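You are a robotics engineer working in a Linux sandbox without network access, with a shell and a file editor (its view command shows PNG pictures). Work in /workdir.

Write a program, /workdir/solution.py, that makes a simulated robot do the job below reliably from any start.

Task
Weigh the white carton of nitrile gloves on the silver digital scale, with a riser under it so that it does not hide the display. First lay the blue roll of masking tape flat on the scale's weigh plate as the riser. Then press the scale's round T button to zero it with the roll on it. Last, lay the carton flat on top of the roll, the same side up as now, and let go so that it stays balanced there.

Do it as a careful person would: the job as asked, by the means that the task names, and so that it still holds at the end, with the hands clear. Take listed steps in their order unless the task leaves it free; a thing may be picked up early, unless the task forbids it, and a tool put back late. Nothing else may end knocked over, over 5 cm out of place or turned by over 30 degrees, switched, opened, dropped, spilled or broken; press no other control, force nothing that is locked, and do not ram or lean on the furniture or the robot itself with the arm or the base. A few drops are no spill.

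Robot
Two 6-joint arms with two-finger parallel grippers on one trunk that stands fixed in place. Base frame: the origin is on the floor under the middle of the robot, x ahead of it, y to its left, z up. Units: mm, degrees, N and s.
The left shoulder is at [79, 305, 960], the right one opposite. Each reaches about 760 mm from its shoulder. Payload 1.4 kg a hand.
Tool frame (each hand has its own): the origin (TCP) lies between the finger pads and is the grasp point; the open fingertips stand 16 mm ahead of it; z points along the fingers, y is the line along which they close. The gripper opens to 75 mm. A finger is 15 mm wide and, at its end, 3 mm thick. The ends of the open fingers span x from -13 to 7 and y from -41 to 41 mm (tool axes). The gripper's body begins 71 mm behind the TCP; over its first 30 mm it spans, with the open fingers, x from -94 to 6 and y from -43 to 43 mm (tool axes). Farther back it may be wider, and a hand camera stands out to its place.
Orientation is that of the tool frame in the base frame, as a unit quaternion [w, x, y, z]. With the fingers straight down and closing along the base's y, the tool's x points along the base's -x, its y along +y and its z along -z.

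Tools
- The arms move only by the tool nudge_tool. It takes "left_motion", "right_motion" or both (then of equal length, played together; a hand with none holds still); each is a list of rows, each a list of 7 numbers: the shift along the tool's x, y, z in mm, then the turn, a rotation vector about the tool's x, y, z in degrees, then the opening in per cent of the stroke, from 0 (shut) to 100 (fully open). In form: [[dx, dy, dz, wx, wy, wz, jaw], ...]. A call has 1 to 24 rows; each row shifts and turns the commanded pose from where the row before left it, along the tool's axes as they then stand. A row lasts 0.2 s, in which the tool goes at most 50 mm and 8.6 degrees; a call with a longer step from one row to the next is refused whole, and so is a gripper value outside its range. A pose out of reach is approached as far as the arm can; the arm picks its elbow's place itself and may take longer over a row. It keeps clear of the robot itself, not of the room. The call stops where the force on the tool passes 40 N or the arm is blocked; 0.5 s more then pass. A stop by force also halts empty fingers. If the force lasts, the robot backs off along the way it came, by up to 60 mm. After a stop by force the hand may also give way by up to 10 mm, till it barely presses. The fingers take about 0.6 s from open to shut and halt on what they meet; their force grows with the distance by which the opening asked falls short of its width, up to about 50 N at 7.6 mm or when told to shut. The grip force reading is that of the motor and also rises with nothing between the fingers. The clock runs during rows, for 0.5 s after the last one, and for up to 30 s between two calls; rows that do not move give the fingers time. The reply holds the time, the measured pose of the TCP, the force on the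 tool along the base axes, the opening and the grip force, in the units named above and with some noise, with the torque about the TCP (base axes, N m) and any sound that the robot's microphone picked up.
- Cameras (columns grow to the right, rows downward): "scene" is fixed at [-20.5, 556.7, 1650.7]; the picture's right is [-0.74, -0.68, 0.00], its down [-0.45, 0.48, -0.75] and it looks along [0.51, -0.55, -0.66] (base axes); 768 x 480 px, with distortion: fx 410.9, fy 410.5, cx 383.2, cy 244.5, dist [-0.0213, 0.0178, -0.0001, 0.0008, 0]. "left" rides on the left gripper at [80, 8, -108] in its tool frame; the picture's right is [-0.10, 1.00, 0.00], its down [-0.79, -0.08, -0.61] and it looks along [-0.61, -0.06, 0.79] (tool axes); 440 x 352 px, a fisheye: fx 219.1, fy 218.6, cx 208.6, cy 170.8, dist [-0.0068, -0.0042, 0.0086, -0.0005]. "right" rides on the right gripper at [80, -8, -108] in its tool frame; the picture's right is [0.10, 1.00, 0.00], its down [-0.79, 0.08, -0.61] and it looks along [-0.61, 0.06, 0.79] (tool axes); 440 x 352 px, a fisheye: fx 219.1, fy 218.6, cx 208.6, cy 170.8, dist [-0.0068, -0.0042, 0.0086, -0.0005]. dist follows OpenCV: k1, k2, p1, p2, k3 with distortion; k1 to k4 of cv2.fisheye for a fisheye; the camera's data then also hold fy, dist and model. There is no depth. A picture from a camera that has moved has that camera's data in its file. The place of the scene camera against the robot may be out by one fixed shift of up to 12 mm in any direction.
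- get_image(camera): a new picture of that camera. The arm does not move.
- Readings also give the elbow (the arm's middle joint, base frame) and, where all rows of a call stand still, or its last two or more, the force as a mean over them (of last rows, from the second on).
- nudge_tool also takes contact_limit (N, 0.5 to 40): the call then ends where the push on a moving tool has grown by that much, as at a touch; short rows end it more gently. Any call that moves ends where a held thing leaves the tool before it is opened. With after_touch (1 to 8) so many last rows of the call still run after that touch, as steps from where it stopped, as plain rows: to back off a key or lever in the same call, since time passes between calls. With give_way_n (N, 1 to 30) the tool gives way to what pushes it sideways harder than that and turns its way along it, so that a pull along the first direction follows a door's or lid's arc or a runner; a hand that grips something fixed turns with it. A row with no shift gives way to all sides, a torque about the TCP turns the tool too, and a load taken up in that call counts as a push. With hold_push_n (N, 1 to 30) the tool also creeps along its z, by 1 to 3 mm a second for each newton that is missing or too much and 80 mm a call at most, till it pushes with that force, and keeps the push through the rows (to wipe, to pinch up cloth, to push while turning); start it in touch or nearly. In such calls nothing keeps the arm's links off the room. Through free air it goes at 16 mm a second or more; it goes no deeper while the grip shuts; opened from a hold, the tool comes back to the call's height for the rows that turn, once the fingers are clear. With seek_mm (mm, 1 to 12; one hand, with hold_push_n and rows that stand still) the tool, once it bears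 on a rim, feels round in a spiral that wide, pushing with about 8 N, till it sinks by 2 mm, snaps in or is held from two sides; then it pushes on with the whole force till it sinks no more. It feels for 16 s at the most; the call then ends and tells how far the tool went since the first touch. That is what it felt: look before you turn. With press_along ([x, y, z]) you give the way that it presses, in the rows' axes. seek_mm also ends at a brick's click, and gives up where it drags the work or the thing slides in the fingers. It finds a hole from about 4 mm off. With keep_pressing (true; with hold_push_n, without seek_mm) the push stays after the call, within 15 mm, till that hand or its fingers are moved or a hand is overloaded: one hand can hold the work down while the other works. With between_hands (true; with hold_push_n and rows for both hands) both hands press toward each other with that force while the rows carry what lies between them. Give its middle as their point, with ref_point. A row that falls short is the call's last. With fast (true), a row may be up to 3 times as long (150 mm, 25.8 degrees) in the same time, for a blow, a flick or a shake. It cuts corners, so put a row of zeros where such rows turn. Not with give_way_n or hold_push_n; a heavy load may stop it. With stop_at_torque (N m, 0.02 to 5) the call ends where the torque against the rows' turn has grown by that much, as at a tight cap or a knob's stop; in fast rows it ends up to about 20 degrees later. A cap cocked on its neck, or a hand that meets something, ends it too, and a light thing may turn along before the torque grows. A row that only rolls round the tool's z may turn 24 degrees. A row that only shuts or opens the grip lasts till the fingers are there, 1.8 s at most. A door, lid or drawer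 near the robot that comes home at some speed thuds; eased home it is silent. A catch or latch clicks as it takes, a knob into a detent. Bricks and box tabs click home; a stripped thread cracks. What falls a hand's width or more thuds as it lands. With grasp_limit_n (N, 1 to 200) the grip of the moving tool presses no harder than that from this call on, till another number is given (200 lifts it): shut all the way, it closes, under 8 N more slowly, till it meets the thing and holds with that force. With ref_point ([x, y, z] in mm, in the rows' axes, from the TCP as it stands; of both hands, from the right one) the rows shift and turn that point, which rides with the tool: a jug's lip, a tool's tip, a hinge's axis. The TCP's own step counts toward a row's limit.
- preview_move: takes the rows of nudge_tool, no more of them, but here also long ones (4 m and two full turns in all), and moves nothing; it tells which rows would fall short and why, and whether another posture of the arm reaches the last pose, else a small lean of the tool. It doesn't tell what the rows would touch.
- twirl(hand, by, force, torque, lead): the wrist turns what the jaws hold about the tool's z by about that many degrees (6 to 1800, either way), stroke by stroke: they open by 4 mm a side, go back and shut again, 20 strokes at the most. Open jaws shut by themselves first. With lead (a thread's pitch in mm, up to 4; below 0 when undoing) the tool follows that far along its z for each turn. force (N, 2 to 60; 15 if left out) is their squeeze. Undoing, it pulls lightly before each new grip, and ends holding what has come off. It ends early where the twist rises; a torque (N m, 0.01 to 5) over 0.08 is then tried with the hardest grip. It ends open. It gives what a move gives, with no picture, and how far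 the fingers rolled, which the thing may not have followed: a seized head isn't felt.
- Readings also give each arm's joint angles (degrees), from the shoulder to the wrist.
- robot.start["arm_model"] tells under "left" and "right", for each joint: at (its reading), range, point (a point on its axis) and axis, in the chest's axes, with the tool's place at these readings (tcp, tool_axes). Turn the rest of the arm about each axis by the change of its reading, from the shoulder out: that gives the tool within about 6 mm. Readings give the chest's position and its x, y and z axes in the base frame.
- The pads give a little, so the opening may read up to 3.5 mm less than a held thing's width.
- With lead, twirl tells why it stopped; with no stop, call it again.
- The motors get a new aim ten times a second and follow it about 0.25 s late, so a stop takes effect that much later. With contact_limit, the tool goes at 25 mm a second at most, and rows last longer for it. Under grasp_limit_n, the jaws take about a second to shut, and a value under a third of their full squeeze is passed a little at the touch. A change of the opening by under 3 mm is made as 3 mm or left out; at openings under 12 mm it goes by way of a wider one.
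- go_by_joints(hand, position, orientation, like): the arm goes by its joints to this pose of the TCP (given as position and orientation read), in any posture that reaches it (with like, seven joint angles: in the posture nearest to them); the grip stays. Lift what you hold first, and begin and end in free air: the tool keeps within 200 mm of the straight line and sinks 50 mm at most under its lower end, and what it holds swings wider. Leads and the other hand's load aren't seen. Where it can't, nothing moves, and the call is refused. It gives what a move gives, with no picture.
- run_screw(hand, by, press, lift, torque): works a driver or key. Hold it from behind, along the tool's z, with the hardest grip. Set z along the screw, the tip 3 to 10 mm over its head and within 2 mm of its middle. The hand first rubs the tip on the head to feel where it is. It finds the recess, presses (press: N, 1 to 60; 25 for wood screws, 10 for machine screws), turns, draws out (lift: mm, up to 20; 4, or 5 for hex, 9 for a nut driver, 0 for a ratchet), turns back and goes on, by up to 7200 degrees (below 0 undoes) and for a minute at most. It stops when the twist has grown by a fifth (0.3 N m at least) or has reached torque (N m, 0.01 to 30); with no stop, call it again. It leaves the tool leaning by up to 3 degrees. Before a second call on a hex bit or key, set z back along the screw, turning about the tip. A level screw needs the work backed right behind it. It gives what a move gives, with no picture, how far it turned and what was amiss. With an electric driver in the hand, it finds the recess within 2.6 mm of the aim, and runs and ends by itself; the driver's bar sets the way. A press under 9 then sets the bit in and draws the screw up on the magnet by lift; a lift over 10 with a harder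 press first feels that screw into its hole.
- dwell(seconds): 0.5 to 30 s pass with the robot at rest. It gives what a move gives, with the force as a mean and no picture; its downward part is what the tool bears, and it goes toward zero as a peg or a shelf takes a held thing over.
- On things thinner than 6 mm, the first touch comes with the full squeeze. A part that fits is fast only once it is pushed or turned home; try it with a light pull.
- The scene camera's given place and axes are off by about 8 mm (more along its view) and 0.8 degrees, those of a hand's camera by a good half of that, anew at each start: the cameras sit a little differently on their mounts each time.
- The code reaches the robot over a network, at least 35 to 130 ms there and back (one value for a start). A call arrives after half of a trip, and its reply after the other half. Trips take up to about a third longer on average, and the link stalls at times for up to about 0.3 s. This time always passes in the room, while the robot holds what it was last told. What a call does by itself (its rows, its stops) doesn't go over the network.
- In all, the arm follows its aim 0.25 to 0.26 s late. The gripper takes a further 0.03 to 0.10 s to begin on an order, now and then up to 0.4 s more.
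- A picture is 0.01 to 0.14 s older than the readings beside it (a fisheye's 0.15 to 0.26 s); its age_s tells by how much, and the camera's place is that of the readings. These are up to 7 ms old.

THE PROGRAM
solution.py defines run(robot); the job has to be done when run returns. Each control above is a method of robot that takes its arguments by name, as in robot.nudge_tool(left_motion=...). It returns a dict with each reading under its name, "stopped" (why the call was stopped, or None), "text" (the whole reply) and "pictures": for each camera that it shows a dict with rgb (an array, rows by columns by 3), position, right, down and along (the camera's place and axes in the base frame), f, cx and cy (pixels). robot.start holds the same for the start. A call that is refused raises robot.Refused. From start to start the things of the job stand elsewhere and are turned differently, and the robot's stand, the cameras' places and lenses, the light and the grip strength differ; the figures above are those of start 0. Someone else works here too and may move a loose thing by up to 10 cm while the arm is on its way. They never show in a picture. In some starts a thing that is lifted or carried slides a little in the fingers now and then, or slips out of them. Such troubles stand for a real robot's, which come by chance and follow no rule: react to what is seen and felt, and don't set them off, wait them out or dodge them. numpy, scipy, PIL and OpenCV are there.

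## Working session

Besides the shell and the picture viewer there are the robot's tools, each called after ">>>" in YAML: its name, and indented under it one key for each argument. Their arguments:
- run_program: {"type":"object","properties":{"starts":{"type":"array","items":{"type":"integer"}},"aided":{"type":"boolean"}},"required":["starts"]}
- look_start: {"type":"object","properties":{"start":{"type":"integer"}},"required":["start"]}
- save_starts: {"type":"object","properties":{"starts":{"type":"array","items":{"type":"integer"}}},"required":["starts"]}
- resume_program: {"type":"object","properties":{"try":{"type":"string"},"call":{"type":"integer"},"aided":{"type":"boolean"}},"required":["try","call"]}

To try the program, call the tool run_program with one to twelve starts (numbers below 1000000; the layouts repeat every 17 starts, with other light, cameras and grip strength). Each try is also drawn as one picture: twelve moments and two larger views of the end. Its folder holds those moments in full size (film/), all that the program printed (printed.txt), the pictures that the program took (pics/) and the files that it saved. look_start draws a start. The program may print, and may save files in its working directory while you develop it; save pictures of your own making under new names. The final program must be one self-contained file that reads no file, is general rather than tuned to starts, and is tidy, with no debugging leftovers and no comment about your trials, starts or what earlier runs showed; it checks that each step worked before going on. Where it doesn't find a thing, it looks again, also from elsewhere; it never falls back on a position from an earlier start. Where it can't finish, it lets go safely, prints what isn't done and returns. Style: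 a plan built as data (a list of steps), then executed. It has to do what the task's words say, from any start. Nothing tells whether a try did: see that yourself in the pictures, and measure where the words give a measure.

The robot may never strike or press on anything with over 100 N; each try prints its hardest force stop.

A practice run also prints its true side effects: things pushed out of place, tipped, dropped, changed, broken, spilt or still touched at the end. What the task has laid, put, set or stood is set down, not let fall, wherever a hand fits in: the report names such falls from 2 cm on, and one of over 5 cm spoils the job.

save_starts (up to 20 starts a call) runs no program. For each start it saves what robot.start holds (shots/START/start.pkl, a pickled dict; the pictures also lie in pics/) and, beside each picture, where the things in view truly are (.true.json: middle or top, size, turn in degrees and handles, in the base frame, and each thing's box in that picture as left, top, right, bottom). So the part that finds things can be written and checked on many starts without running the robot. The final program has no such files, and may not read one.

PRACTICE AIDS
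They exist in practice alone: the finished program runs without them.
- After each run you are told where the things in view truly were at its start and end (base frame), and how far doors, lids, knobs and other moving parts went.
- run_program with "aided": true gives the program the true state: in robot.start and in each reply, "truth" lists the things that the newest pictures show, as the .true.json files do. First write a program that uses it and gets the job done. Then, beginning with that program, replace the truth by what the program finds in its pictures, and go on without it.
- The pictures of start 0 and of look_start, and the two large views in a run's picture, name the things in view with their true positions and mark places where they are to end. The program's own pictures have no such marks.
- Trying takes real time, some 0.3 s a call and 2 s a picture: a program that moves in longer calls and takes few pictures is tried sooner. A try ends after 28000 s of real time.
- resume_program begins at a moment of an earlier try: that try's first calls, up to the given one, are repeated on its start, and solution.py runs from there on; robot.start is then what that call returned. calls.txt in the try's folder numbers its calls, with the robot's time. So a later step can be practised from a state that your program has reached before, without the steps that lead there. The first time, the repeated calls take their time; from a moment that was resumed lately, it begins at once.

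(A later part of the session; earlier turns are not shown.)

```bash
cd /workdir/dev; cat p6_arm.py p7_plan.py
```

```text
# ---------------------------------------------------------------- an arm

class Trouble(Exception):
    """A step did not work out as it should."""


def finger_edges(view, opening):
    edges = []
    for side in (-1, 1):
        back = polyline(finger(FINGER_BACK[:4], side, opening), 3)[:-4]
        pad = polyline(finger(FINGER_PAD[:3], side, opening), 3)[1:-4]
        edges += [Edge([view.light / 0.3], line) for line in (back[::side], pad[::-side])]
    return edges


class Arm:
    """An arm and its camera. `pose` is where the hand truly is, as far as the pictures have shown.

    The true joints differ from their readings by offsets. These are estimated with a Kalman filter from
    things that are known to lie level at a known height. The joints are soft, so the command (`aim`) leads
    them by what they give under the load, by their `friction` in the `sense` they last turned, and by a `bias`.
    """

    OFFSET_DOUBT = vec(1.0, 1.2, 1.5, 2.5, 2.0, 2.0)
    FRICTION = vec(0.19, 0.57, 0.37, 0.35, 0.26, 0.27)
    STIFFNESS = vec(80, 80, 80, 10, 10, 10)  # N m per radian
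    HEAVY = 2.0

    def __init__(self, robot, hand, readings):
        self.robot, self.hand, self.readings = robot, hand, readings
        self.side = 1 if hand == "left" else -1
        self.kinematics = Kinematics(robot.start, hand)
        self.mount = self.reported.inv() @ camera_pose(robot.start["pictures"][hand])
        self.offsets, self.covariance = np.zeros(6), np.diag(self.OFFSET_DOUBT ** 2)
        self.last_look = self.joints
        self.aim, self.sense, self.friction, self.bias = self.reported, np.zeros(6), self.FRICTION, np.zeros(6)
        self.weight, self.load_at = 0.0, np.zeros(3)
        self.jaw, self.heard = STROKE, ""

    def reading(self, name):
        return self.readings[f"{self.hand}_{name}"]

    @property
    def reported(self):
        w, x, y, z = self.reading("orientation")
        return Pose(vec(*self.reading("position")), Rotation.from_quat([x, y, z, w]).as_matrix())

    @property
    def joints(self):
        return self.kinematics.inverse(self.reported)[0]

    @property
    def pose(self):
        return self.kinematics.forward(self.joints + self.offsets)

    @property
    def opening(self):
        return self.reading("gripper_width")

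    def slack(self, *poses):
        return min(self.kinematics.inverse(pose, self.offsets)[1] for pose in poses)

    # Seeing

    def effect(self, point):
        """How a thing that the camera sees at the point shifts and turns per degree of each offset."""
        joints = self.joints + self.offsets
        here = self.kinematics.forward(joints).inv()
        changes = [self.kinematics.forward(joints + e) @ here for e in np.eye(6)]
        return np.array([[*(change(point) - point), *rotvec(change.R)] for change in changes]).T

    def look(self):
        travel = np.linalg.norm(self.joints - self.last_look)
        self.loosen(0.08 + min(0.012 * travel, 0.8))
        self.last_look = self.joints
        picture = self.robot.get_image(camera=self.hand)["pictures"][self.hand]
        hand = self.pose
        effect = self.effect(hand.p)
        spread = np.sqrt(np.diag(effect @ self.covariance @ effect.T))
        view = View(picture, hand @ self.mount, (spread[2] + 3, spread[3:5].max() + 0.5))
        solid = np.vstack([FINGER_BACK, FINGER_BACK * [1, 0, 1], FINGER_PAD])
        for side in (-1, 1):
            view.hide(hand(finger(solid, side, self.opening)))
        view.hide(hand(np.array([[x, y, z] for x in (6, -94) for y in (-66, 66) for z in (-62, -100)])))
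        TRACE("look", self, picture, view)
        return view

    def find_camera(self):
        """Correct the camera's place on the gripper by where the open fingers show in its picture."""
        view = View(self.robot.get_image(camera=self.hand)["pictures"][self.hand], self.mount)
        fingers = fit_edges(view, level([0, 0, 0]), vec(5, 5, 5, 0.3, 0.3, 0.3),
                            lambda v, _: finger_edges(v, self.opening), narrowing(14))
        TRACE("fingers", self.hand, fingers.pose.p, fingers.quality)
        if fingers.quality > 0.6:
            self.mount = fingers.pose.inv() @ self.mount
        return fingers.quality > 0.6

    def loosen(self, degrees):
        self.covariance = self.covariance + np.diag((degrees * vec(0.4, 0.6, 0.7, 1, 0.8, 0.8)) ** 2)

    def learn(self, view, sighting, height):
        """Take in that the thing just seen lies level at this height; returns its corrected pose."""
        seen, before = sighting.pose, self.pose
        miss = vec(height - seen.p[2], *rotvec(turn_between(seen.R[:, 2], UP))[:2])
        effect = self.effect(seen.p)[2:5]
        distance = np.linalg.norm(seen.p - before(self.mount.p))
        noise = sighting.covariance[2:5, 2:5] + np.diag((vec(1.0, 0.5, 0.5) * max(1, distance / 200) ** 2) ** 2)
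        gain = self.covariance @ effect.T @ np.linalg.inv(effect @ self.covariance @ effect.T + noise)
        self.offsets = self.offsets + gain @ miss
        self.covariance = (np.eye(6) - gain @ effect) @ self.covariance
        view.pose = self.pose @ self.mount
        TRACE("learn", self, sighting, miss)
        return self.pose @ before.inv() @ seen

    # Moving

    def give(self, joints):
        """Degrees by which each joint gives way to each newton of the load."""
        lever = jacobian(lambda q: self.kinematics.forward(q)(self.load_at)[2:], joints)[1][0]
        return np.degrees(np.degrees(lever) / 1000 / self.STIFFNESS)

    def route(self, goal, straight, step, least=1):
        """Shares of the way to the goal with the joint readings there, starting and ending gently."""
        start = self.pose
        first, last = (self.kinematics.inverse(pose)[0] for pose in (start, goal))
        turn = rotvec(goal.R @ start.R.T)
        length = max(np.linalg.norm(goal.p - start.p), 6 * np.linalg.norm(turn), 4 * np.abs(last - first).max())
        count = max(least, math.ceil(1.6 * length / step))
        for share in 0.5 - 0.5 * np.cos(np.linspace(0, math.pi, count + 1)[1:]):
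            pose = Pose(start.p + share * (goal.p - start.p), rot(share * turn) @ start.R)
            joints = self.kinematics.inverse(pose)[0] if straight else first + share * (last - first)
            yield share, joints - self.offsets

    def aims(self, route, weight):
        """Commands that keep the joints on the route against friction and a load that changes to `weight`."""
        resting, before, aims = self.joints, self.weight, []
        for share, joints in route:
            turning = np.abs(joints - resting) > 0.1
            self.sense = np.where(turning, np.sign(joints - resting), self.sense)
            resting = np.where(turning, joints, resting)
            self.weight = before + share * (weight - before)
            aims.append(self.within_range(resting + self.lead(resting)))
        return aims

    def within_range(self, joints):
        return np.clip(joints, *(self.kinematics.range + [0.5, -0.5]).T)

    def lead(self, joints):
        return self.bias + self.sense * self.friction + (self.weight * self.give(joints) if self.weight else 0)

    def adapt(self, turned):
        """Learn from how much farther than expected the joints that turned trail their command."""
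        miss = (self.kinematics.inverse(self.aim)[0] - self.joints - self.lead(self.joints)) * turned
        TRACE("adapt", self, turned, miss)
        if np.abs(miss).max() < 1.5 + 0.3 * self.weight:
            self.bias = np.clip(self.bias + 0.5 * miss, -1 - 0.3 * self.weight, 1 + 0.3 * self.weight)
            self.friction = np.clip(self.friction + 0.25 * miss * self.sense, 0.3 * self.FRICTION, 3 * self.FRICTION)

    def take_in(self, reply):
        """Note the readings; returns why the robot stopped the call, or None."""
        self.readings.update(reply)
        self.heard += reply.get("heard") or ""
        if reply["stopped"] or any("out of reach" in key for key in reply):
            self.aim, self.sense = self.reported, np.zeros(6)
        return reply["stopped"]

    def play(self, aims):
        """Pass through these commands, one row each."""
        jaw, rows = float(100 * self.jaw / STROKE), []
        while aims or rows:
            while aims and len(rows) < 18:
                aim, aims = self.kinematics.forward(aims[0]), aims[1:]
                step, self.aim = self.aim.inv() @ aim, aim
                turn = rotvec(step.R)
                parts = math.ceil(max(np.linalg.norm(step.p) / 48, np.linalg.norm(turn) / 8.4, 1e-9))
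                rows += [[*map(float, rot(-turn * i / parts) @ step.p / parts), *map(float, turn / parts), jaw]
                         for i in range(parts)]
            stopped = self.take_in(self.robot.nudge_tool(**{f"{self.hand}_motion": rows[:24]}))
            if stopped:
                return stopped
            rows = rows[24:]
        return None

    def convey(self, aims):
        """Pass through these commands by the joints: rows count as blocked while a heavy load bends the wrist."""
        for joints in aims:
            aim = self.kinematics.forward(joints)
            x, y, z, w = map(float, Rotation.from_matrix(aim.R).as_quat())
            reply = self.robot.go_by_joints(hand=self.hand, position=aim.p.tolist(), orientation=[w, x, y, z],
                                            like=np.insert(joints, 2, 0).tolist())
            self.aim = aim
            if self.take_in(reply):
                return reply["stopped"]
        return self.take_in(self.robot.dwell(seconds=0.8))

    def move(self, goal, straight=True, step=35, within=None, touching=False, weight=None):
        """Go to the goal, there bearing `weight`; with `within`, correct the end till it is that near."""
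        weight = self.weight if weight is None else weight
        for _ in range(4 if within else 1):
            least = 1 if weight > self.HEAVY else 1 + round(3 * abs(weight - self.weight))
            before, route = self.joints, list(self.route(goal, straight, step, least))
            aims = self.aims(route, weight)
            stopped = self.convey(aims) if weight > self.HEAVY else self.play(aims + aims[-1:])
            TRACE("move", self, goal, stopped)
            if touching:
                break
            if stopped:
                raise Trouble(f"the {self.hand} arm was stopped ({stopped})")
            miss = np.linalg.norm(self.pose.p - goal.p)
            if miss > 35:
                raise Trouble(f"the {self.hand} hand was held up on its way")
            self.adapt(np.abs(route[-1][1] - before) > 0.1)
            if not within or miss < within:
                break

    def relax(self):
        """Let the command come to where the hand is, so that it neither pushes nor pulls."""
        self.weight, self.sense, self.friction, self.bias = 0.0, np.zeros(6), self.FRICTION, np.zeros(6)
        self.convey([self.within_range(self.joints)])
        TRACE("move", self, self.pose, "relax")

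    def grip(self, opening):
        self.jaw = opening
        self.play([self.kinematics.inverse(self.aim)[0]] * 3)
        TRACE("grip", self)


# ---------------------------------------------------------------- choosing grips and ways

ROLL_JAW = 48.0
TIP = vec(7, 0, 16)

# Balls (x, y, z, radius) that stand for the gripper's body, camera and wrist, with some air around them.
BODY = np.array([*([x, y, z, 4] for x in np.linspace(6, -94, 9) for y in (-43, 0, 43) for z in (-71, -86, -101)),
                 [80, 0, -108, 25], [40, 0, -125, 18], *([-44, 0, z, 42] for z in (-125, -155, -185))])
FINGER = np.vstack([polyline(line, 10) for line in (FINGER_BACK, FINGER_BACK * [1, 0, 1], FINGER_PAD, FINGER_FLANK,
                                                    [FINGER_BACK[3], FINGER_FLANK[3]])])

# The middle and the half size of the box around each thing, in its own frame.
BOXES = {"roll": (ROLL_HEIGHT / 2 * UP, vec(ROLL_RADIUS, ROLL_RADIUS, ROLL_HEIGHT / 2)),
         "scale": (SCALE_MIDDLE - 9 * UP, vec(*SCALE_HALF, 9)),
         "carton": (0 * UP, CARTON_HALF),
         "bin": (0 * UP, BIN_HALF)}
TOPS = {"bin": BENCH + 2 * BIN_HALF[2], "roll": PLATE + ROLL_HEIGHT, "scale": PLATE}


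def box_gap(points, pose, half):
    outside = np.abs(pose.inv()(points)) - half
    return np.linalg.norm(np.maximum(outside, 0), axis=1) + np.minimum(outside.max(axis=1), 0)


def box_corners(half):
    return np.array(list(product((-1, 1), repeat=3))) * half


def cheapest(options, works):
    """The (cost, option) of least cost that works; (inf, None) if there is none."""
    return next((pair for pair in sorted(options, key=lambda pair: pair[0]) if works(pair[1])), (math.inf, None))


def outward(arm, point):
    return unit((point - arm.kinematics.base) * [1, 1, 0])


def backed_off(arm, pose, back, up):
    return pose.shifted(up * UP - back * outward(arm, pose.p))


def resting(arm, azimuth=None):
    """The hand drawn in and held high: out to its own side, or facing the azimuth."""
    azimuth = 22 * arm.side if azimuth is None else azimuth
    place = arm.kinematics.base * [1, 1, 0] + rot_z(azimuth) @ [260, 0, BENCH + 190]
    return Pose(place, attitude(azimuth, 35))


def parked(arm):
    """Where an idle hand waits: low enough to leave the fixed camera's sight free."""
    return resting(arm).shifted(-100 * UP)


@dataclass
class Scene:
    """Where the things were last seen."""
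    roll: Pose = None
    scale: Pose = None
    carton: Pose = None
    bin: Pose = None

    def gap(self, hand, opening, ignore=None):
        """The least room between the hand and the bench or the things on it."""
        fingers = np.vstack([finger(FINGER, side, opening) for side in (-1, 1)])
        points, radii = hand(np.vstack([BODY[:, :3], fingers])), np.r_[BODY[:, 3], np.zeros(len(fingers))]
        gaps = [points[:, 2] - BENCH]
        for name, (middle, half) in BOXES.items():
            if name != ignore and getattr(self, name):
                gaps.append(box_gap(points, getattr(self, name) @ level(middle), half))
        return (np.min(gaps, axis=0) - radii).min()

    def allows(self, arm, poses, opening, slack, gap, ignore=None):
        return all(arm.slack(pose) >= slack and self.gap(pose, opening, ignore) >= gap for pose in poses)

    def under(self, point, ignore):
        """The height of what a thing at this point would lie on."""
        for name, top in TOPS.items():
            pose, (middle, half) = getattr(self, name), BOXES[name]
            if name != ignore and pose and np.all(np.abs(pose.inv()(point) - middle)[:2] < half[:2]):
                return top
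        return BENCH


def overlooking(scene, arm, point, nearest=120):
    """A pose from which the hand's camera looks down on the point and what lies in front of it."""
    def hand(option):
        back, up = option
        return backed_off(arm, Pose(point, attitude(heading(outward(arm, point)), 30)), back, up)

    options = [(back + 2 * up, (back, up)) for back in range(nearest, 400, 30) for up in (135, 175, 215)]
    option = cheapest(options, lambda o: scene.allows(arm, [hand(o)], STROKE, 8, 35))[1]
    return hand(option) if option else resting(arm, heading(outward(arm, point)))


def roll_grip(side, tilt, lean=0.0):
    """The hand in the roll's frame: one finger in the hole, one outside, both pointing along the wall."""
    height = 21 + 0.4 * ROLL_JAW * math.sin(math.radians(lean))
    return Pose(vec(0, side * ROLL_WALL, height), rot([-side * lean, 0, 0]) @ attitude(0, tilt))


def over_roll(arm, grip):
    return backed_off(arm, grip, 22, 42)


@dataclass
class RollTake:
    side: int
    tilt: float
    yaw: float
    lean: float

    def hand(self, roll):
        axes = turn_between(UP, roll.R[:, 2]) @ rot_z(self.yaw)
        return Pose(roll.p, axes) @ roll_grip(self.side, self.tilt, self.lean)

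    def works(self, scene, arm, roll, slack):
        hand = self.hand(roll)
        return scene.allows(arm, [hand, over_roll(arm, hand)], ROLL_JAW, slack, 0, "roll")


def plan_roll_take(scene, arm, roll, side, tilt):
    ahead = heading(outward(arm, roll.p))
    options = [(abs(swing) / 25 + lean / 2, RollTake(side, tilt, ahead + swing, lean))
               for swing in range(-60, 61, 10) for lean in (0, 8, 16, 24)]
    return cheapest(options, lambda take: take.works(scene, arm, roll, 5))


def plan_roll_release(scene, arm, place, held, slack):
    """The hand's pose that sets the held roll down at the place; at full stretch it tips or falls short a little."""
    out = outward(arm, place)

    def hand(option):
        swing, tip, short = option
        roll = level(place - short * out, heading(out) + swing)
        return roll.turned(rot(np.cross(out, UP) * tip), roll.p - ROLL_RADIUS * out) @ held.inv()

    options = [(abs(swing) / 25 + tip / 3 + short / 2, (swing, tip, short))
               for swing in range(-60, 61, 10) for tip in (0, 4, 8, 12) for short in (0, 7)]
    cost, option = cheapest(options, lambda o: scene.allows(
        arm, [hand(o), over_roll(arm, hand(o))], ROLL_JAW, slack, -5, "roll"))
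    return cost, option and hand(option)


def plan_roll_carry(scene, arm, roll, place):
    """The cheapest way for one arm to take the roll such that it can also set it down at the place."""
    best = (math.inf, None)
    if max(flat_distance(point, arm.kinematics.base) for point in (roll.p, place)) > 740:
        return best
    for tilt, side in product((35, 40, 30, 45, 22, 49), (arm.side, -arm.side)):
        cost = abs(tilt - 35) / 10 + max(0, tilt - 45) / 4
        if cost < best[0]:
            taking, take = plan_roll_take(scene, arm, roll, side, tilt)
            if cost + taking < best[0]:
                cost += taking + plan_roll_release(scene, arm, place, roll_grip(side, tilt).inv(), 5)[0]
                best = min(best, (cost, take), key=lambda pair: pair[0])
    return best


def plan_roll_move(scene, arms):
    """Which arm moves the roll next and where to, in the scale's frame: the plate, or a stop for the other arm."""
    options = [(plan_roll_carry(scene, arm, scene.roll, scene.scale.p)[0], arm, 0 * UP) for arm in arms]
    if min(option[0] for option in options) > 7:
        for (first, second), side in product((arms, arms[::-1]), (1, -1)):
            stop = vec(-70, side * (SCALE_HALF[1] + ROLL_RADIUS + 25), BENCH - PLATE)
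            place = scene.scale(stop)
            if box_gap(place[None], scene.bin, BIN_HALF)[0] > 2 * ROLL_RADIUS:
                options.append((5 + plan_roll_carry(scene, first, scene.roll, place)[0]
                                + plan_roll_carry(scene, second, level(place), scene.scale.p)[0], first, stop))
    cost, arm, target = min(options, key=lambda option: option[0])
    if math.isinf(cost):
        raise Trouble("the roll or the plate is out of reach")
    return arm, target


def on_button(scale, axes):
    """The hand with the lowest corner of its shut fingers on the button."""
    return Pose(scale(BUTTON + UP) - axes @ TIP, axes)


def over_button(arm, press):
    return backed_off(arm, press, 50, 70)


def plan_press(scene, arms):
    """The arm and the tool axes for pressing the button."""
    options = [(abs(tilt - 25) / 10 + abs(azimuth - scene.scale.yaw) / 40 + abs(swing) / 30 + 1.5 * rank,
                (arm, attitude(azimuth, tilt)))
               for rank, arm in enumerate(arms) for tilt in range(15, 46, 5) for swing in range(-30, 31, 15)
               for azimuth in [heading(outward(arm, scene.scale(BUTTON))) + swing]]

    def works(option):
        arm, press = option[0], on_button(scene.scale, option[1])
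        return (scene.allows(arm, [press], 0, 8, 0) and scene.allows(arm, [press.shifted(15 * UP)], 0, 8, 15)
                and scene.allows(arm, [over_button(arm, press)], 0, 5, 25))

    option = cheapest(options, works)[1]
    if not option:
        raise Trouble("the button is out of reach")
    return option


def carton_grip(end, swing, depth, bite):
    """The hand in the carton's frame, jaws over and under the left (1) or right (-1) end that overhangs the bin."""
    axes = attitude(-end * swing, 90, -end * 90)
    return Pose(vec(depth - CARTON_HALF[0], end * (CARTON_HALF[1] - bite), 0) - axes @ TIP, axes)


def beside_carton(carton, grip, room):
    """The hand drawn off the carton's end, with this much room at the fingertips."""
    away = unit(vec(0, np.sign(grip.p[1]), 0) - grip.R[:, 2])
    return carton @ grip.shifted(away * (CARTON_HALF[1] + room - abs(grip(TIP)[1])) / abs(away[1]))


def facing_carton(carton, grip, room):
    """The hand in line with its place beside the carton, but this far in front of the printed side."""
    hand = carton.inv() @ beside_carton(carton, grip, 12)
    return carton @ hand.shifted(vec(-CARTON_HALF[0] - room - hand(TIP)[0], 0, 0))


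def on_roll(scene, turn):
    return level(scene.roll.p + (ROLL_HEIGHT + CARTON_HALF[2]) * UP, scene.scale.yaw + turn)


def carried(scene, carton, grip):
    """The carton raised to pass over the bin; higher if the lower finger has to cross the bin too."""
    crossing = grip.p[1] * scene.bin.inv()(scene.scale.p)[1] < 0
    return level([*carton.p[:2], CARTON_ON_BIN + (60 if crossing else 38)], carton.yaw)


def plan_carton_release(scene, arm, grip, spare):
    """How far to turn the carton from square so that the hand can lay it on the roll and get away.

    `spare` is asked both of the joints and of the room beside the bin.
    """
    def works(turn):
        carton = on_roll(scene, turn)
        hand, inward = carton @ grip, carton.R[:, 1] * -np.sign(grip.p[1])
        poses = [hand, beside_carton(carton, grip, 15), carried(scene, carton, grip) @ grip]
        return (Scene(bin=scene.bin).allows(arm, poses, STROKE, spare, spare)
                and min(scene.gap(pose, STROKE, "carton") for pose in (*poses, hand.shifted(5 * inward))) > 0)

    return cheapest([(abs(turn) / 5, turn) for turn in range(-30, 31, 5)], works)


def squared(scene):
    return level([*scene.bin.p[:2], CARTON_ON_BIN], scene.bin.yaw)


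@dataclass
class CartonTake:
    """A grip on the carton, to carry it to the roll or else just to set it square on the bin for a better grip."""
    arm: Arm
    grip: Pose
    squaring: bool

    def reaches(self, scene, spare):
        arm, grip = self.arm, self.grip
        poses = [scene.carton @ grip, beside_carton(scene.carton, grip, 12), facing_carton(scene.carton, grip, 90)]
        return (arm.slack(*poses, carried(scene, scene.carton, grip) @ grip) > spare
                and scene.gap(poses[0], STROKE, "carton") > min(spare, 8) and scene.allows(arm, poses, STROKE, spare, 2))

    def cost(self, scene, spare):
        if not self.reaches(scene, spare):
            return math.inf
        if self.squaring:
            return 0 if self.reaches(replace(scene, carton=squared(scene)), spare) else math.inf
        return plan_carton_release(scene, self.arm, self.grip, spare)[0]


def plan_carton(scene, arms, failures):
    """The best take, or None: rather by the first arm, and rather not by a hand and end that have failed."""
    options = []
    askew = flat_distance(scene.carton.p, scene.bin.p) > 10 or abs(scene.carton.yaw - scene.bin.yaw) > 6
    for (rank, arm), end, squaring in product(enumerate(arms), (1, -1), {False, askew}):
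        for swing, depth, bite in product(range(0, 46, 5), (75, 65, 55, 45, 35), (24, 19)):
            grip = carton_grip(end, swing, depth, bite)
            lift = carried(scene, scene.carton, grip).p[2] - CARTON_ON_BIN
            options.append((abs(swing - 20) / 15 + (75 - depth) / 15 + (24 - bite) / 3 + lift / 10 + 7 * squaring
                            + rank + 3 * failures.count((arm, end)), CartonTake(arm, grip, squaring)))
    best = (math.inf, None)
    for spare in (12, 7):
        for cost, take in sorted(options, key=lambda option: option[0]):
            cost += 12 - spare
            if cost < best[0]:
                best = min(best, (cost + take.cost(scene, spare), take), key=lambda option: option[0])
    return best[1]
```

```bash
cd /workdir/dev; cat p8_job.py
```

```text
# ---------------------------------------------------------------- the job

THINGS = ("scale", "roll", "carton")
WORK_AREA, WORK_HALF = vec(620, 0, 0), (300, 560)
ROLL_OUTLINE = np.vstack([arc(height * UP, ROLL_RADIUS, 0, 345, 24) for height in (0, ROLL_HEIGHT)])
SCALE_FRONT = np.vstack([arc(BUTTON, 16, 0, 345, 24), *DISPLAY_SIDES, SCALE_SIDES[0]])
CARTON_HEIGHTS = [CARTON_ON_BIN, *(floor + CARTON_HALF[2] for floor in (PLATE + ROLL_HEIGHT, BENCH, PLATE))]
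ZERO_WIDTH = (20, 38)  # "0 g" is this wide on the display; three digits are wider


def slant(pose):
    return math.degrees(math.acos(min(1.0, pose.R[2, 2])))


def levelled(pose, about):
    """The pose made level by a turn about this point of the thing."""
    return pose.turned(turn_between(pose.R[:, 2], UP), pose(about))


def has_moved(before, after):
    return flat_distance(before.p, after.p) > 20 or abs(wrap(after.yaw - before.yaw)) > 5


@dataclass
class Load:
    """A thing in the fingers: how it lies there, the least opening that holds it, and how it was taken."""
    name: str
    held: Pose
    thickness: float
    first_held: Pose
    first_joints: np.ndarray


class Job:
    def __init__(self, robot):
        self.robot = robot
        readings = dict(robot.start)
        self.arms = [Arm(robot, hand, readings) for hand in ("left", "right")]
        self.scene = Scene()
        self.load, self.carton_grip = None, None
        self.carton_at_first, self.carton_shift = None, level([0, 0, 0])
        self.vain_presses, self.tried_grips = 0, []
        self.done = set()

    # Getting about

    def travel(self, arm, goal, within=None):
        """Move an empty hand through free air; it draws in first where the direct way passes too near a thing."""
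        start, chain = arm.pose, arm.kinematics
        tucks = [resting(arm, heading(outward(arm, pose.p))) for pose in (start, goal)]

        def room(via):
            joints = [chain.inverse(pose)[0] for pose in (start, *via, goal)]
            return min(self.scene.gap(chain.forward(a + share * (b - a)), arm.jaw)
                       for a, b in zip(joints, joints[1:]) for share in np.linspace(0, 1, 15))

        enough = min(35, self.scene.gap(start, arm.jaw), self.scene.gap(goal, arm.jaw)) - 5
        for pose in max(([], tucks[:1], tucks[1:], tucks), key=lambda via: min(room(via), enough)):
            arm.move(pose, straight=False)
        arm.move(goal, straight=False, within=within)

    def rest(self, arm):
        if np.linalg.norm(arm.pose.p - parked(arm).p) > 60:
            self.travel(arm, parked(arm))

    def use(self, arm):
        """Make this the working arm, with the other one out of its way."""
        self.arm = arm
        for other in self.arms:
            if other is not arm:
                self.rest(other)

    def by_preference(self):
        return sorted(self.arms, key=lambda arm: arm is not self.arm)

    def vantage(self, view, points, stands):
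        """Of these poses for the working hand, the one in which most of the points would be in sight."""
        now = self.arm.pose
        return max(stands, key=lambda stand: view.sample(view.light, (now @ stand.inv())(points))[1].mean().round(1))

    # Seeing

    def see_roll(self, view, arm, expected=None, half=(140, 140)):
        found = find_roll(view, self.scene.roll.p if expected is None else expected, half)
        TRACE("found", "roll", found)
        if not found:
            return False
        height = min(PLATE, self.scene.under(found.pose.p, "roll"))
        if arm and slant(found.pose) > 4 + 2 * view.doubt[1]:
            self.scene.roll = found.pose
        else:
            self.scene.roll = level(arm.learn(view, found, height).p if arm else [*found.pose.p[:2], height])
        return True

    def see_scale(self, view, arm, expected=None, half=(120, 120)):
        found = find_scale(view, expected or self.scene.scale, half)
        TRACE("found", "scale", found)
        if found:
            self.scene.scale = (levelled(arm.learn(view, found, PLATE), BUTTON) if arm
                                else level([*found.pose.p[:2], PLATE], found.pose.yaw))
        return bool(found)

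    def see_carton(self, view, arm, near=False):
        """Find the printed side about where the carton was; `near` if that was a moment ago."""
        was = self.scene.carton
        if near:
            found = find_carton(view, SIDE, was, (25, 15), depths=(0, -10, 10))
        else:
            found = find_carton(view, SIDE, was, (90, 60), depths=range(-60, 61, 15), rolls=(0, -4, 4))
        return self.note_carton(found, view, arm)

    def sweep_for_carton(self, view, arm):
        """Look for the carton all over the picture: for its side from a hand, else for its top."""
        for height in CARTON_HEIGHTS[:3]:
            guess = level(WORK_AREA + height * UP)
            if arm:
                found = find_carton(view, SIDE, guess, (WORK_HALF[1], 40), range(-150, 151, 25), (0, -20, 20))
            else:
                found = find_carton(view, TOP, guess, WORK_HALF[::-1], yaws=range(-48, 49, 6))
            if self.note_carton(found, view, arm):
                return True
        return False

    def note_carton(self, found, view, arm):
        """Note where the carton is; if it lies level on something known, the arm learns from that.

        The bin stands square under the carton's first place, and the fixed camera shows any shift from there.
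        """
        TRACE("found", "carton", found)
        if not found:
            return False
        height = min(CARTON_HEIGHTS, key=lambda h: abs(h - found.pose.p[2]))
        if not arm:
            carton = level(view.at_height(found.pose.p, height), found.pose.yaw)
            self.carton_at_first = self.carton_at_first or carton
            self.carton_shift = self.carton_at_first.inv() @ carton
            TRACE("shift", self.carton_shift.p, self.carton_shift.yaw)
        elif slant(found.pose) < 4 + 2 * view.doubt[1]:
            carton = levelled(arm.learn(view, found, height), SIDE.frame.p)
        else:
            carton = found.pose
        self.scene.carton = carton
        if height == CARTON_ON_BIN:
            first = level(carton.p, carton.yaw) @ self.carton_shift.inv()
            self.scene.bin = level([*first.p[:2], BENCH + BIN_HALF[2]], first.yaw)
        return True

    def scene_view(self):
        picture = self.robot.get_image(camera="scene")["pictures"]["scene"]
        return View(picture, camera_pose(picture), (15, 0.8))

    def views(self, fixed):
        """Pictures of the whole bench: from the fixed camera if asked, then from both hands in several places."""
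        if fixed:
            yield self.scene_view(), None
        for azimuth in (0, -25, 20, -45):
            for arm in self.arms:
                self.use(arm)
                self.travel(arm, resting(arm, azimuth * arm.side).shifted(40 * UP))
                yield arm.look(), arm

    def not_in(self, view, arm, names):
        """Look all over this picture for these things; returns those that it does not show."""
        finders = {"scale": lambda: self.see_scale(view, arm, level(WORK_AREA + PLATE * UP), WORK_HALF),
                   "roll": lambda: self.see_roll(view, arm, WORK_AREA + (BENCH + 9) * UP, WORK_HALF),
                   "carton": lambda: self.sweep_for_carton(view, arm)}
        return [name for name in names if not finders[name]()]

    def search(self, *names, fixed=True):
        for view, arm in self.views(fixed):
            names = self.not_in(view, arm, names)
            if not names:
                return
        raise Trouble(f"cannot find the {' or the '.join(names)}")

    def inspect(self, name):
        """Look down on the scale or the roll from nearby, else all over the bench; returns the near picture."""
        arm, see = self.arm, self.see_scale if name == "scale" else self.see_roll
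        for failures, nearest in enumerate((120, 170, 140)):
            if failures:
                self.search(name, fixed=failures == 1)
                self.use(arm)
            self.travel(arm, overlooking(self.scene, arm, getattr(self.scene, name).p, nearest))
            view = arm.look()
            if see(view, arm):
                return view
            if name == "scale" and self.see_roll(view, arm) and self.display_is_covered():
                break
        return None

    def display_is_covered(self):
        return flat_distance(self.scene.roll.p, self.scene.scale(DISPLAY)) < ROLL_RADIUS + DISPLAY_HALF[1]

    def inspect_plate(self):
        """Find the scale and the roll, in one picture if that can be; returns the scale's picture, if any."""
        view = self.inspect("scale")
        if not (view and self.see_roll(view, self.arm)):
            self.inspect("roll")
        TRACE("offset", self.scene.scale.inv()(self.scene.roll.p))
        return view

    # Holding

    def grasp(self, name, held, middle, thickness):
        self.arm.grip(0)
        self.arm.load_at = held(middle)
        self.load = Load(name, held, thickness, held, self.arm.joints)
        self.check_grip()

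    def check_grip(self):
        if self.arm.opening < self.load.thickness:
            raise Trouble(f"the {self.load.name} is not in the fingers")

    def look_in_hand(self):
        """Measure how the held thing lies in the fingers; returns the picture with that thing left out."""
        self.check_grip()
        view, hand, load = self.arm.look(), self.arm.pose, self.load
        if load.name == "roll":
            outline = ROLL_OUTLINE
            found = fit_roll(view, hand @ load.held, vec(6, 6, 6, 7, 7, 0.1))
            found = found if found.quality > 0.5 else None
        else:
            outline = box_corners(CARTON_HALF)
            found = find_carton(view, SIDE, hand @ load.held, (25, 20), depths=(0, -12, 12), rolls=(0, -6, 6))
        TRACE("held", self, found)
        if found:
            load.held = hand.inv() @ found.pose
        view.hide((hand @ load.held)(outline))
        return view

    def bring(self, pose, **how):
        """Move the held thing to this pose."""
        self.arm.move(pose @ self.load.held.inv(), **how)
        self.check_grip()

    def set_down(self, pose):
        """Lower the held thing a little past where it should touch, ease off, let go and draw away."""
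        arm, load = self.arm, self.load
        arm.move(pose.shifted(-3 * UP) @ load.held.inv(), step=6, touching=True, weight=0)
        if arm.opening >= load.thickness and (arm.pose @ load.held).p[2] > pose.p[2] + 15:
            raise Trouble(f"the {load.name} did not get down")
        self.release()

    def release(self):
        arm, load = self.arm, self.load
        arm.relax()
        hand, self.load = arm.pose, None
        thing, (middle, half) = hand @ load.held, BOXES[load.name]
        height = self.scene.under(thing.p, load.name) + half[2] - middle[2]
        setattr(self.scene, load.name, level([*thing.p[:2], height], thing.yaw))
        arm.grip(ROLL_JAW if load.name == "roll" else STROKE)
        self.withdraw(hand)

    def withdraw(self, hand):
        """Draw the open fingers from this pose off the carton's end, or else up and back."""
        arm, grip, self.carton_grip = self.arm, self.carton_grip, None
        if grip:
            arm.move(beside_carton(hand @ grip.inv(), grip, 14), step=8, touching=True)
            arm.move(facing_carton(hand @ grip.inv(), grip, 70), touching=True)
        else:
            arm.move(over_roll(arm, hand), step=15, touching=True)

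    def put_down(self, place):
        """Carry the held thing over whatever is in the way, and set it down at this place."""
        load = self.load
        now = self.arm.pose @ load.held
        clear = carried(self.scene, now, self.carton_grip).p[2] if self.carton_grip else PLATE + 25
        for pose, height, within in ((now, clear, 10), (place, clear, 5), (place, place.p[2] + 10, 4)):
            self.bring(level([*pose.p[:2], height], pose.yaw), step=50, within=within, weight=WEIGHTS[load.name])
        self.set_down(place)

    def let_go(self):
        """After trouble: put what is still held back where it was, and get the hand into free air."""
        arm, load = self.arm, self.load
        arm.take_in(self.robot.dwell(seconds=0.6))
        if load and arm.opening >= load.thickness:
            self.put_down(arm.kinematics.forward(load.first_joints + arm.offsets) @ load.first_held)
        elif load:
            self.release()
        else:
            arm.relax()
            if self.carton_grip or self.scene.gap(arm.pose, arm.opening) < 15:
                self.withdraw(arm.pose)

    # Getting ready

    def survey(self):
        """Take in what the fixed camera shows while the hands are still out of its way."""
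        self.not_in(self.scene_view(), None, THINGS)

    def raise_hands(self):
        for arm in self.arms:
            if arm.pose.p[2] < BENCH + 60:
                arm.move(Pose(vec(*arm.pose.p[:2], BENCH + 70), arm.pose.R))
            for azimuth in (None, 0):
                arm.move(resting(arm, azimuth), straight=False)
                if arm.find_camera():
                    break

    def find_things(self):
        missing = [name for name in THINGS if not getattr(self.scene, name)]
        if missing:
            self.search(*missing)

    # The roll

    def lay_roll(self):
        self.use(min(self.arms, key=lambda arm: flat_distance(arm.kinematics.base, self.scene.roll.p)))
        self.inspect("roll")
        self.inspect("scale")
        for _ in range(2):
            arm, target = plan_roll_move(self.scene, self.arms)
            self.use(arm)
            self.take_roll(target)
            self.carry_roll(target)
            if not target.any():
                break

    def take_roll(self, target):
        arm, scene, take = self.arm, self.scene, None
        arm.grip(ROLL_JAW)
        for looks in range(10):
            if not (take and take.works(scene, arm, scene.roll, 2)):
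                take = plan_roll_carry(scene, arm, scene.roll, scene.scale(target))[1]
                TRACE("take", take)
            if not take:
                raise Trouble(f"the {arm.hand} hand cannot reach the roll")
            grip = take.hand(scene.roll)
            if looks > 2 and np.linalg.norm(over_roll(arm, grip).p - arm.pose.p) < 5:
                break
            self.travel(arm, over_roll(arm, grip) if looks else backed_off(arm, grip, 80, 100), 3 if looks else None)
            if not self.see_roll(arm.look(), arm):
                raise Trouble("the roll is not where it was")
        else:
            raise Trouble("the hand did not get over the roll")
        arm.move(grip, step=12, within=4)
        if self.see_roll(arm.look(), arm) and np.linalg.norm(take.hand(scene.roll).p - arm.pose.p) > 10:
            raise Trouble("the fingers did not get astride the roll")
        self.grasp("roll", roll_grip(take.side, take.tilt).inv(), ROLL_HEIGHT / 2 * UP, 8)
        arm.move(over_roll(arm, grip), step=15, weight=WEIGHTS["roll"])

    def carry_roll(self, target):
        arm, scene = self.arm, self.scene

        def release():
            hand = plan_roll_release(scene, arm, scene.scale(target), self.load.held, 2)[1]
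            if not hand:
                raise Trouble(f"the {arm.hand} hand cannot bring the roll there")
            return hand

        view = self.look_in_hand()
        for height in (28, 45, 70) if not target.any() else ():
            hand = release().shifted(height * UP)
            stands = [hand.shifted(scene.scale.R @ [-back, aside, 0])
                      for back in (40, 70, 100, 130) for aside in (0, -40, 40)]
            stands = [stand for stand in stands if scene.allows(arm, [stand], 20, 4, 15, "roll")]
            arm.move(self.vantage(view, scene.scale(SCALE_FRONT), stands or [over_roll(arm, hand)]), step=25)
            view = self.look_in_hand()
            if self.see_scale(view, arm):
                break
        arm.move(backed_off(arm, release(), 8, 20 + PLATE - scene.scale(target)[2]), step=25)
        self.look_in_hand()
        hand = release()
        arm.move(backed_off(arm, hand, 3, 10), step=15, within=3)
        self.set_down(hand @ self.load.held)

    def roll_is_on_plate(self):
        self.inspect_plate()
        return self.roll_lies_within(15)

    def roll_lies_within(self, limit):
        return flat_distance(self.scene.roll.p, self.scene.scale.p) < limit and slant(self.scene.roll) < 1

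    def insist_on_roll(self, limit):
        """Go back in the plan if the roll no longer lies this near the middle of the plate."""
        if not self.roll_lies_within(limit):
            self.done -= {Job.lay_roll, Job.press_button}
            raise Trouble("the roll has shifted")

    # The button

    def watch_button(self, half):
        """Find the scale from where the hand is, else see whether the roll has shifted; returns the picture or None."""
        view = self.arm.look()
        if self.see_scale(view, self.arm, half=half):
            return view
        if self.see_roll(view, self.arm):
            self.insist_on_roll(25)
        return None

    def press_button(self):
        scene = self.scene
        arm, axes = plan_press(scene, self.by_preference())
        self.use(arm)
        arm.grip(0)
        self.travel(arm, over_button(arm, on_button(scene.scale, axes)))
        if not self.watch_button((120, 120)):
            self.inspect_plate()
            self.insist_on_roll(20)
            self.travel(arm, over_button(arm, on_button(scene.scale, axes)))
        for height in (28, 14):
            arm.move(on_button(scene.scale, axes).shifted(height * UP), step=20, within=2)
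            self.watch_button((25, 25))
        press = on_button(scene.scale, axes)
        arm.move(press.shifted(9 * UP), step=8, within=2)
        self.vain_presses, arm.heard = self.vain_presses + 1, ""
        arm.move(press.shifted(-(8 + 4 * self.vain_presses) * UP), step=5, touching=True)
        TRACE("snap", arm)
        arm.move(press.shifted(25 * UP), step=15)
        arm.move(over_button(arm, press))

    def display_shows_zero(self):
        """Read the display; only if it cannot be read does the button's click have to do."""
        widths = [lit_width(view, self.scene.scale) for look in (lambda: self.watch_button((120, 120)), self.inspect_plate)
                  if (view := look())]
        TRACE("width", widths, self.arm.heard)
        self.insist_on_roll(20)
        legible = [width for width in widths if width and width > ZERO_WIDTH[0]]
        zero = legible[0] < ZERO_WIDTH[1] if legible else "click" in self.arm.heard
        self.vain_presses *= not zero
        return zero

    # The carton

    def lay_carton(self):
        self.sweep_for_carton(self.scene_view(), None)
        for _ in range(8):
            take = plan_carton(self.scene, self.by_preference(), self.tried_grips)
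            TRACE("grip plan", take and (take.arm.hand, take.grip(TIP).round(), round(heading(take.grip.R[:, 2])), take.squaring))
            if not take:
                self.look_at_carton()
            elif take.arm is not self.arm and not take.squaring:
                self.use(take.arm)
                self.inspect_plate()
                self.insist_on_roll(20)
            elif self.face_carton(take):
                self.tried_grips.append((take.arm, np.sign(take.grip.p[1])))
                self.take_carton(take.grip)
                if not take.squaring:
                    return self.carry_carton()
                self.put_down(squared(self.scene))
                self.sweep_for_carton(self.scene_view(), None)
        raise Trouble("no grip on the carton is within reach")

    def look_at_carton(self):
        arm = self.arm
        self.travel(arm, resting(arm, heading(outward(arm, self.scene.carton.p))).shifted(40 * UP))
        if not self.see_carton(arm.look(), arm):
            self.search("carton")

    def face_carton(self, take):
        """Go up to the carton's printed side; returns whether the take still suits what is seen from there."""
        arm, scene = take.arm, self.scene
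        self.use(arm)
        arm.grip(STROKE)
        for room in (90, 40):
            self.travel(arm, facing_carton(scene.carton, take.grip, room))
            self.sweep_for_carton(self.scene_view(), None)
            if not self.see_carton(arm.look(), arm):
                self.search("carton")
                return False
            if math.isinf(take.cost(scene, 6)):
                return False
        return True

    def take_carton(self, grip):
        arm, scene = self.arm, self.scene
        self.travel(arm, facing_carton(scene.carton, grip, 40), within=5)
        self.carton_grip = grip
        self.straddle_carton(grip)
        self.grasp("carton", arm.pose.inv() @ scene.carton, 0 * UP, 50)
        self.look_in_hand()
        arm.loosen(0.5)

    def straddle_carton(self, grip):
        """Pass the fingers over and under the carton's end, from a run-up that has ended at just the right height."""
        arm, scene = self.arm, self.scene

        def miss(goal):
            arm.move(goal(), step=10)
            was = scene.carton
            if not self.see_carton(arm.look(), arm, near=True) or has_moved(was, scene.carton):
                raise Trouble("the carton is not where it was")
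            TRACE("miss", arm.pose(TIP) - goal()(TIP))
            return arm.pose(TIP) - goal()(TIP)

        arm.move(beside_carton(scene.carton, grip, 22), step=25)
        miss(lambda: beside_carton(scene.carton, grip, 15))
        for _ in range(6):
            off = miss(lambda: beside_carton(scene.carton, grip, 6))
            if abs(off[2]) < 1.6 and np.linalg.norm(off) < 5:
                break
            arm.move(beside_carton(scene.carton, grip, 17), step=15)
        for goal in (lambda: beside_carton(scene.carton, grip, -9), lambda: scene.carton @ grip):
            for _ in range(3):
                if np.linalg.norm(miss(goal)) < 5:
                    break
        if np.linalg.norm(arm.pose.p - (scene.carton @ grip).p) > 10:
            raise Trouble("the fingers did not get around the carton's end")

    def carry_carton(self):
        arm, scene, grip = self.arm, self.scene, self.carton_grip

        def goal():
            turn = plan_carton_release(scene, arm, grip, 2)[1]
            if turn is None:
                raise Trouble(f"the {arm.hand} hand cannot bring the carton to the roll")
            return on_roll(scene, turn)

        arm.move(arm.pose, weight=WEIGHTS["carton"], touching=True)
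        self.bring(carried(scene, scene.carton, grip), step=60, within=8)
        view, roll = self.look_in_hand(), scene.roll
        for spread in (1.0, 1.5, 0.5):
            over = carried(scene, goal(), grip) @ self.load.held.inv()
            stands = [over.shifted(spread * vec(-back, aside, 0)) for back in (30, 60, 90) for aside in (0, -40, 40)]
            stands = [stand for stand in stands if scene.allows(arm, [stand], STROKE, 6, 10, "carton")]
            arm.move(self.vantage(view, scene.roll(ROLL_OUTLINE), stands or [over]), step=160)
            view = self.look_in_hand()
            if self.see_roll(view, arm):
                break
        else:
            self.done -= {Job.lay_roll, Job.press_button}
            raise Trouble("the roll is not in sight")
        self.insist_on_roll(32)
        scene.scale = scene.scale.shifted((scene.roll.p - roll.p) * [1, 1, 0])
        self.bring(carried(scene, goal(), grip), step=160)
        self.bring(goal().shifted(30 * UP), step=80)
        self.look_in_hand()
        carton = goal()
        self.bring(carton.shifted(12 * UP), step=60, within=4)
        self.set_down(carton)

    def carton_is_on_roll(self):
        scene = self.scene
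        if not self.see_carton(self.arm.look(), self.arm):
            self.search("carton")
        TRACE("offset", scene.roll.inv()(scene.carton.p))
        return (flat_distance(scene.carton.p, scene.roll.p) < 22 and slant(scene.carton) < 1
                and abs(scene.carton.p[2] - on_roll(scene, 0).p[2]) < 8)

    def clear_hands(self):
        for arm in self.arms:
            self.rest(arm)


@dataclass
class Step:
    what: str
    act: Callable
    worked: Callable = None
    tries: int = 2


PLAN = [
    Step("look over the bench", Job.survey),
    Step("raise the hands", Job.raise_hands),
    Step("find the scale, the roll and the carton", Job.find_things),
    Step("lay the roll on the weigh plate", Job.lay_roll, Job.roll_is_on_plate, tries=8),
    Step("zero the scale with its T button", Job.press_button, Job.display_shows_zero, tries=6),
    Step("lay the carton on the roll", Job.lay_carton, Job.carton_is_on_roll, tries=5),
    Step("take the hands clear", Job.clear_hands),
]


def attempt(job, what, action):
    """Whether the action ran through and did not answer False."""
    try:
        return action(job) in (None, True)
    except (Trouble, job.robot.Refused) as trouble:
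        print(f"While trying to {what}: {trouble}.")
        return False


def carry_out(job, step):
    """Try the step once and check it; returns whether it is safe to go on."""
    TRACE("step", step.what)
    if attempt(job, step.what, step.act) and (not step.worked or attempt(job, step.what, step.worked)):
        job.done.add(step.act)
        return True
    print(f"This has not worked yet: {step.what}.")
    return any(attempt(job, "let go", Job.let_go) for _ in range(3))


def run(robot):
    job = Job(robot)
    tries = {step.what: step.tries for step in PLAN}
    while undone := [step for step in PLAN if step.act not in job.done]:
        step = undone[0]
        tries[step.what] -= 1
        if tries[step.what] < 0 or not carry_out(job, step):
            if not job.load:
                attempt(job, "take the hands clear", Job.clear_hands)
            print("Not done: " + "; ".join(step.what for step in undone) + ".")
            return
    print("Done: the carton lies on the roll on the zeroed scale.")
```

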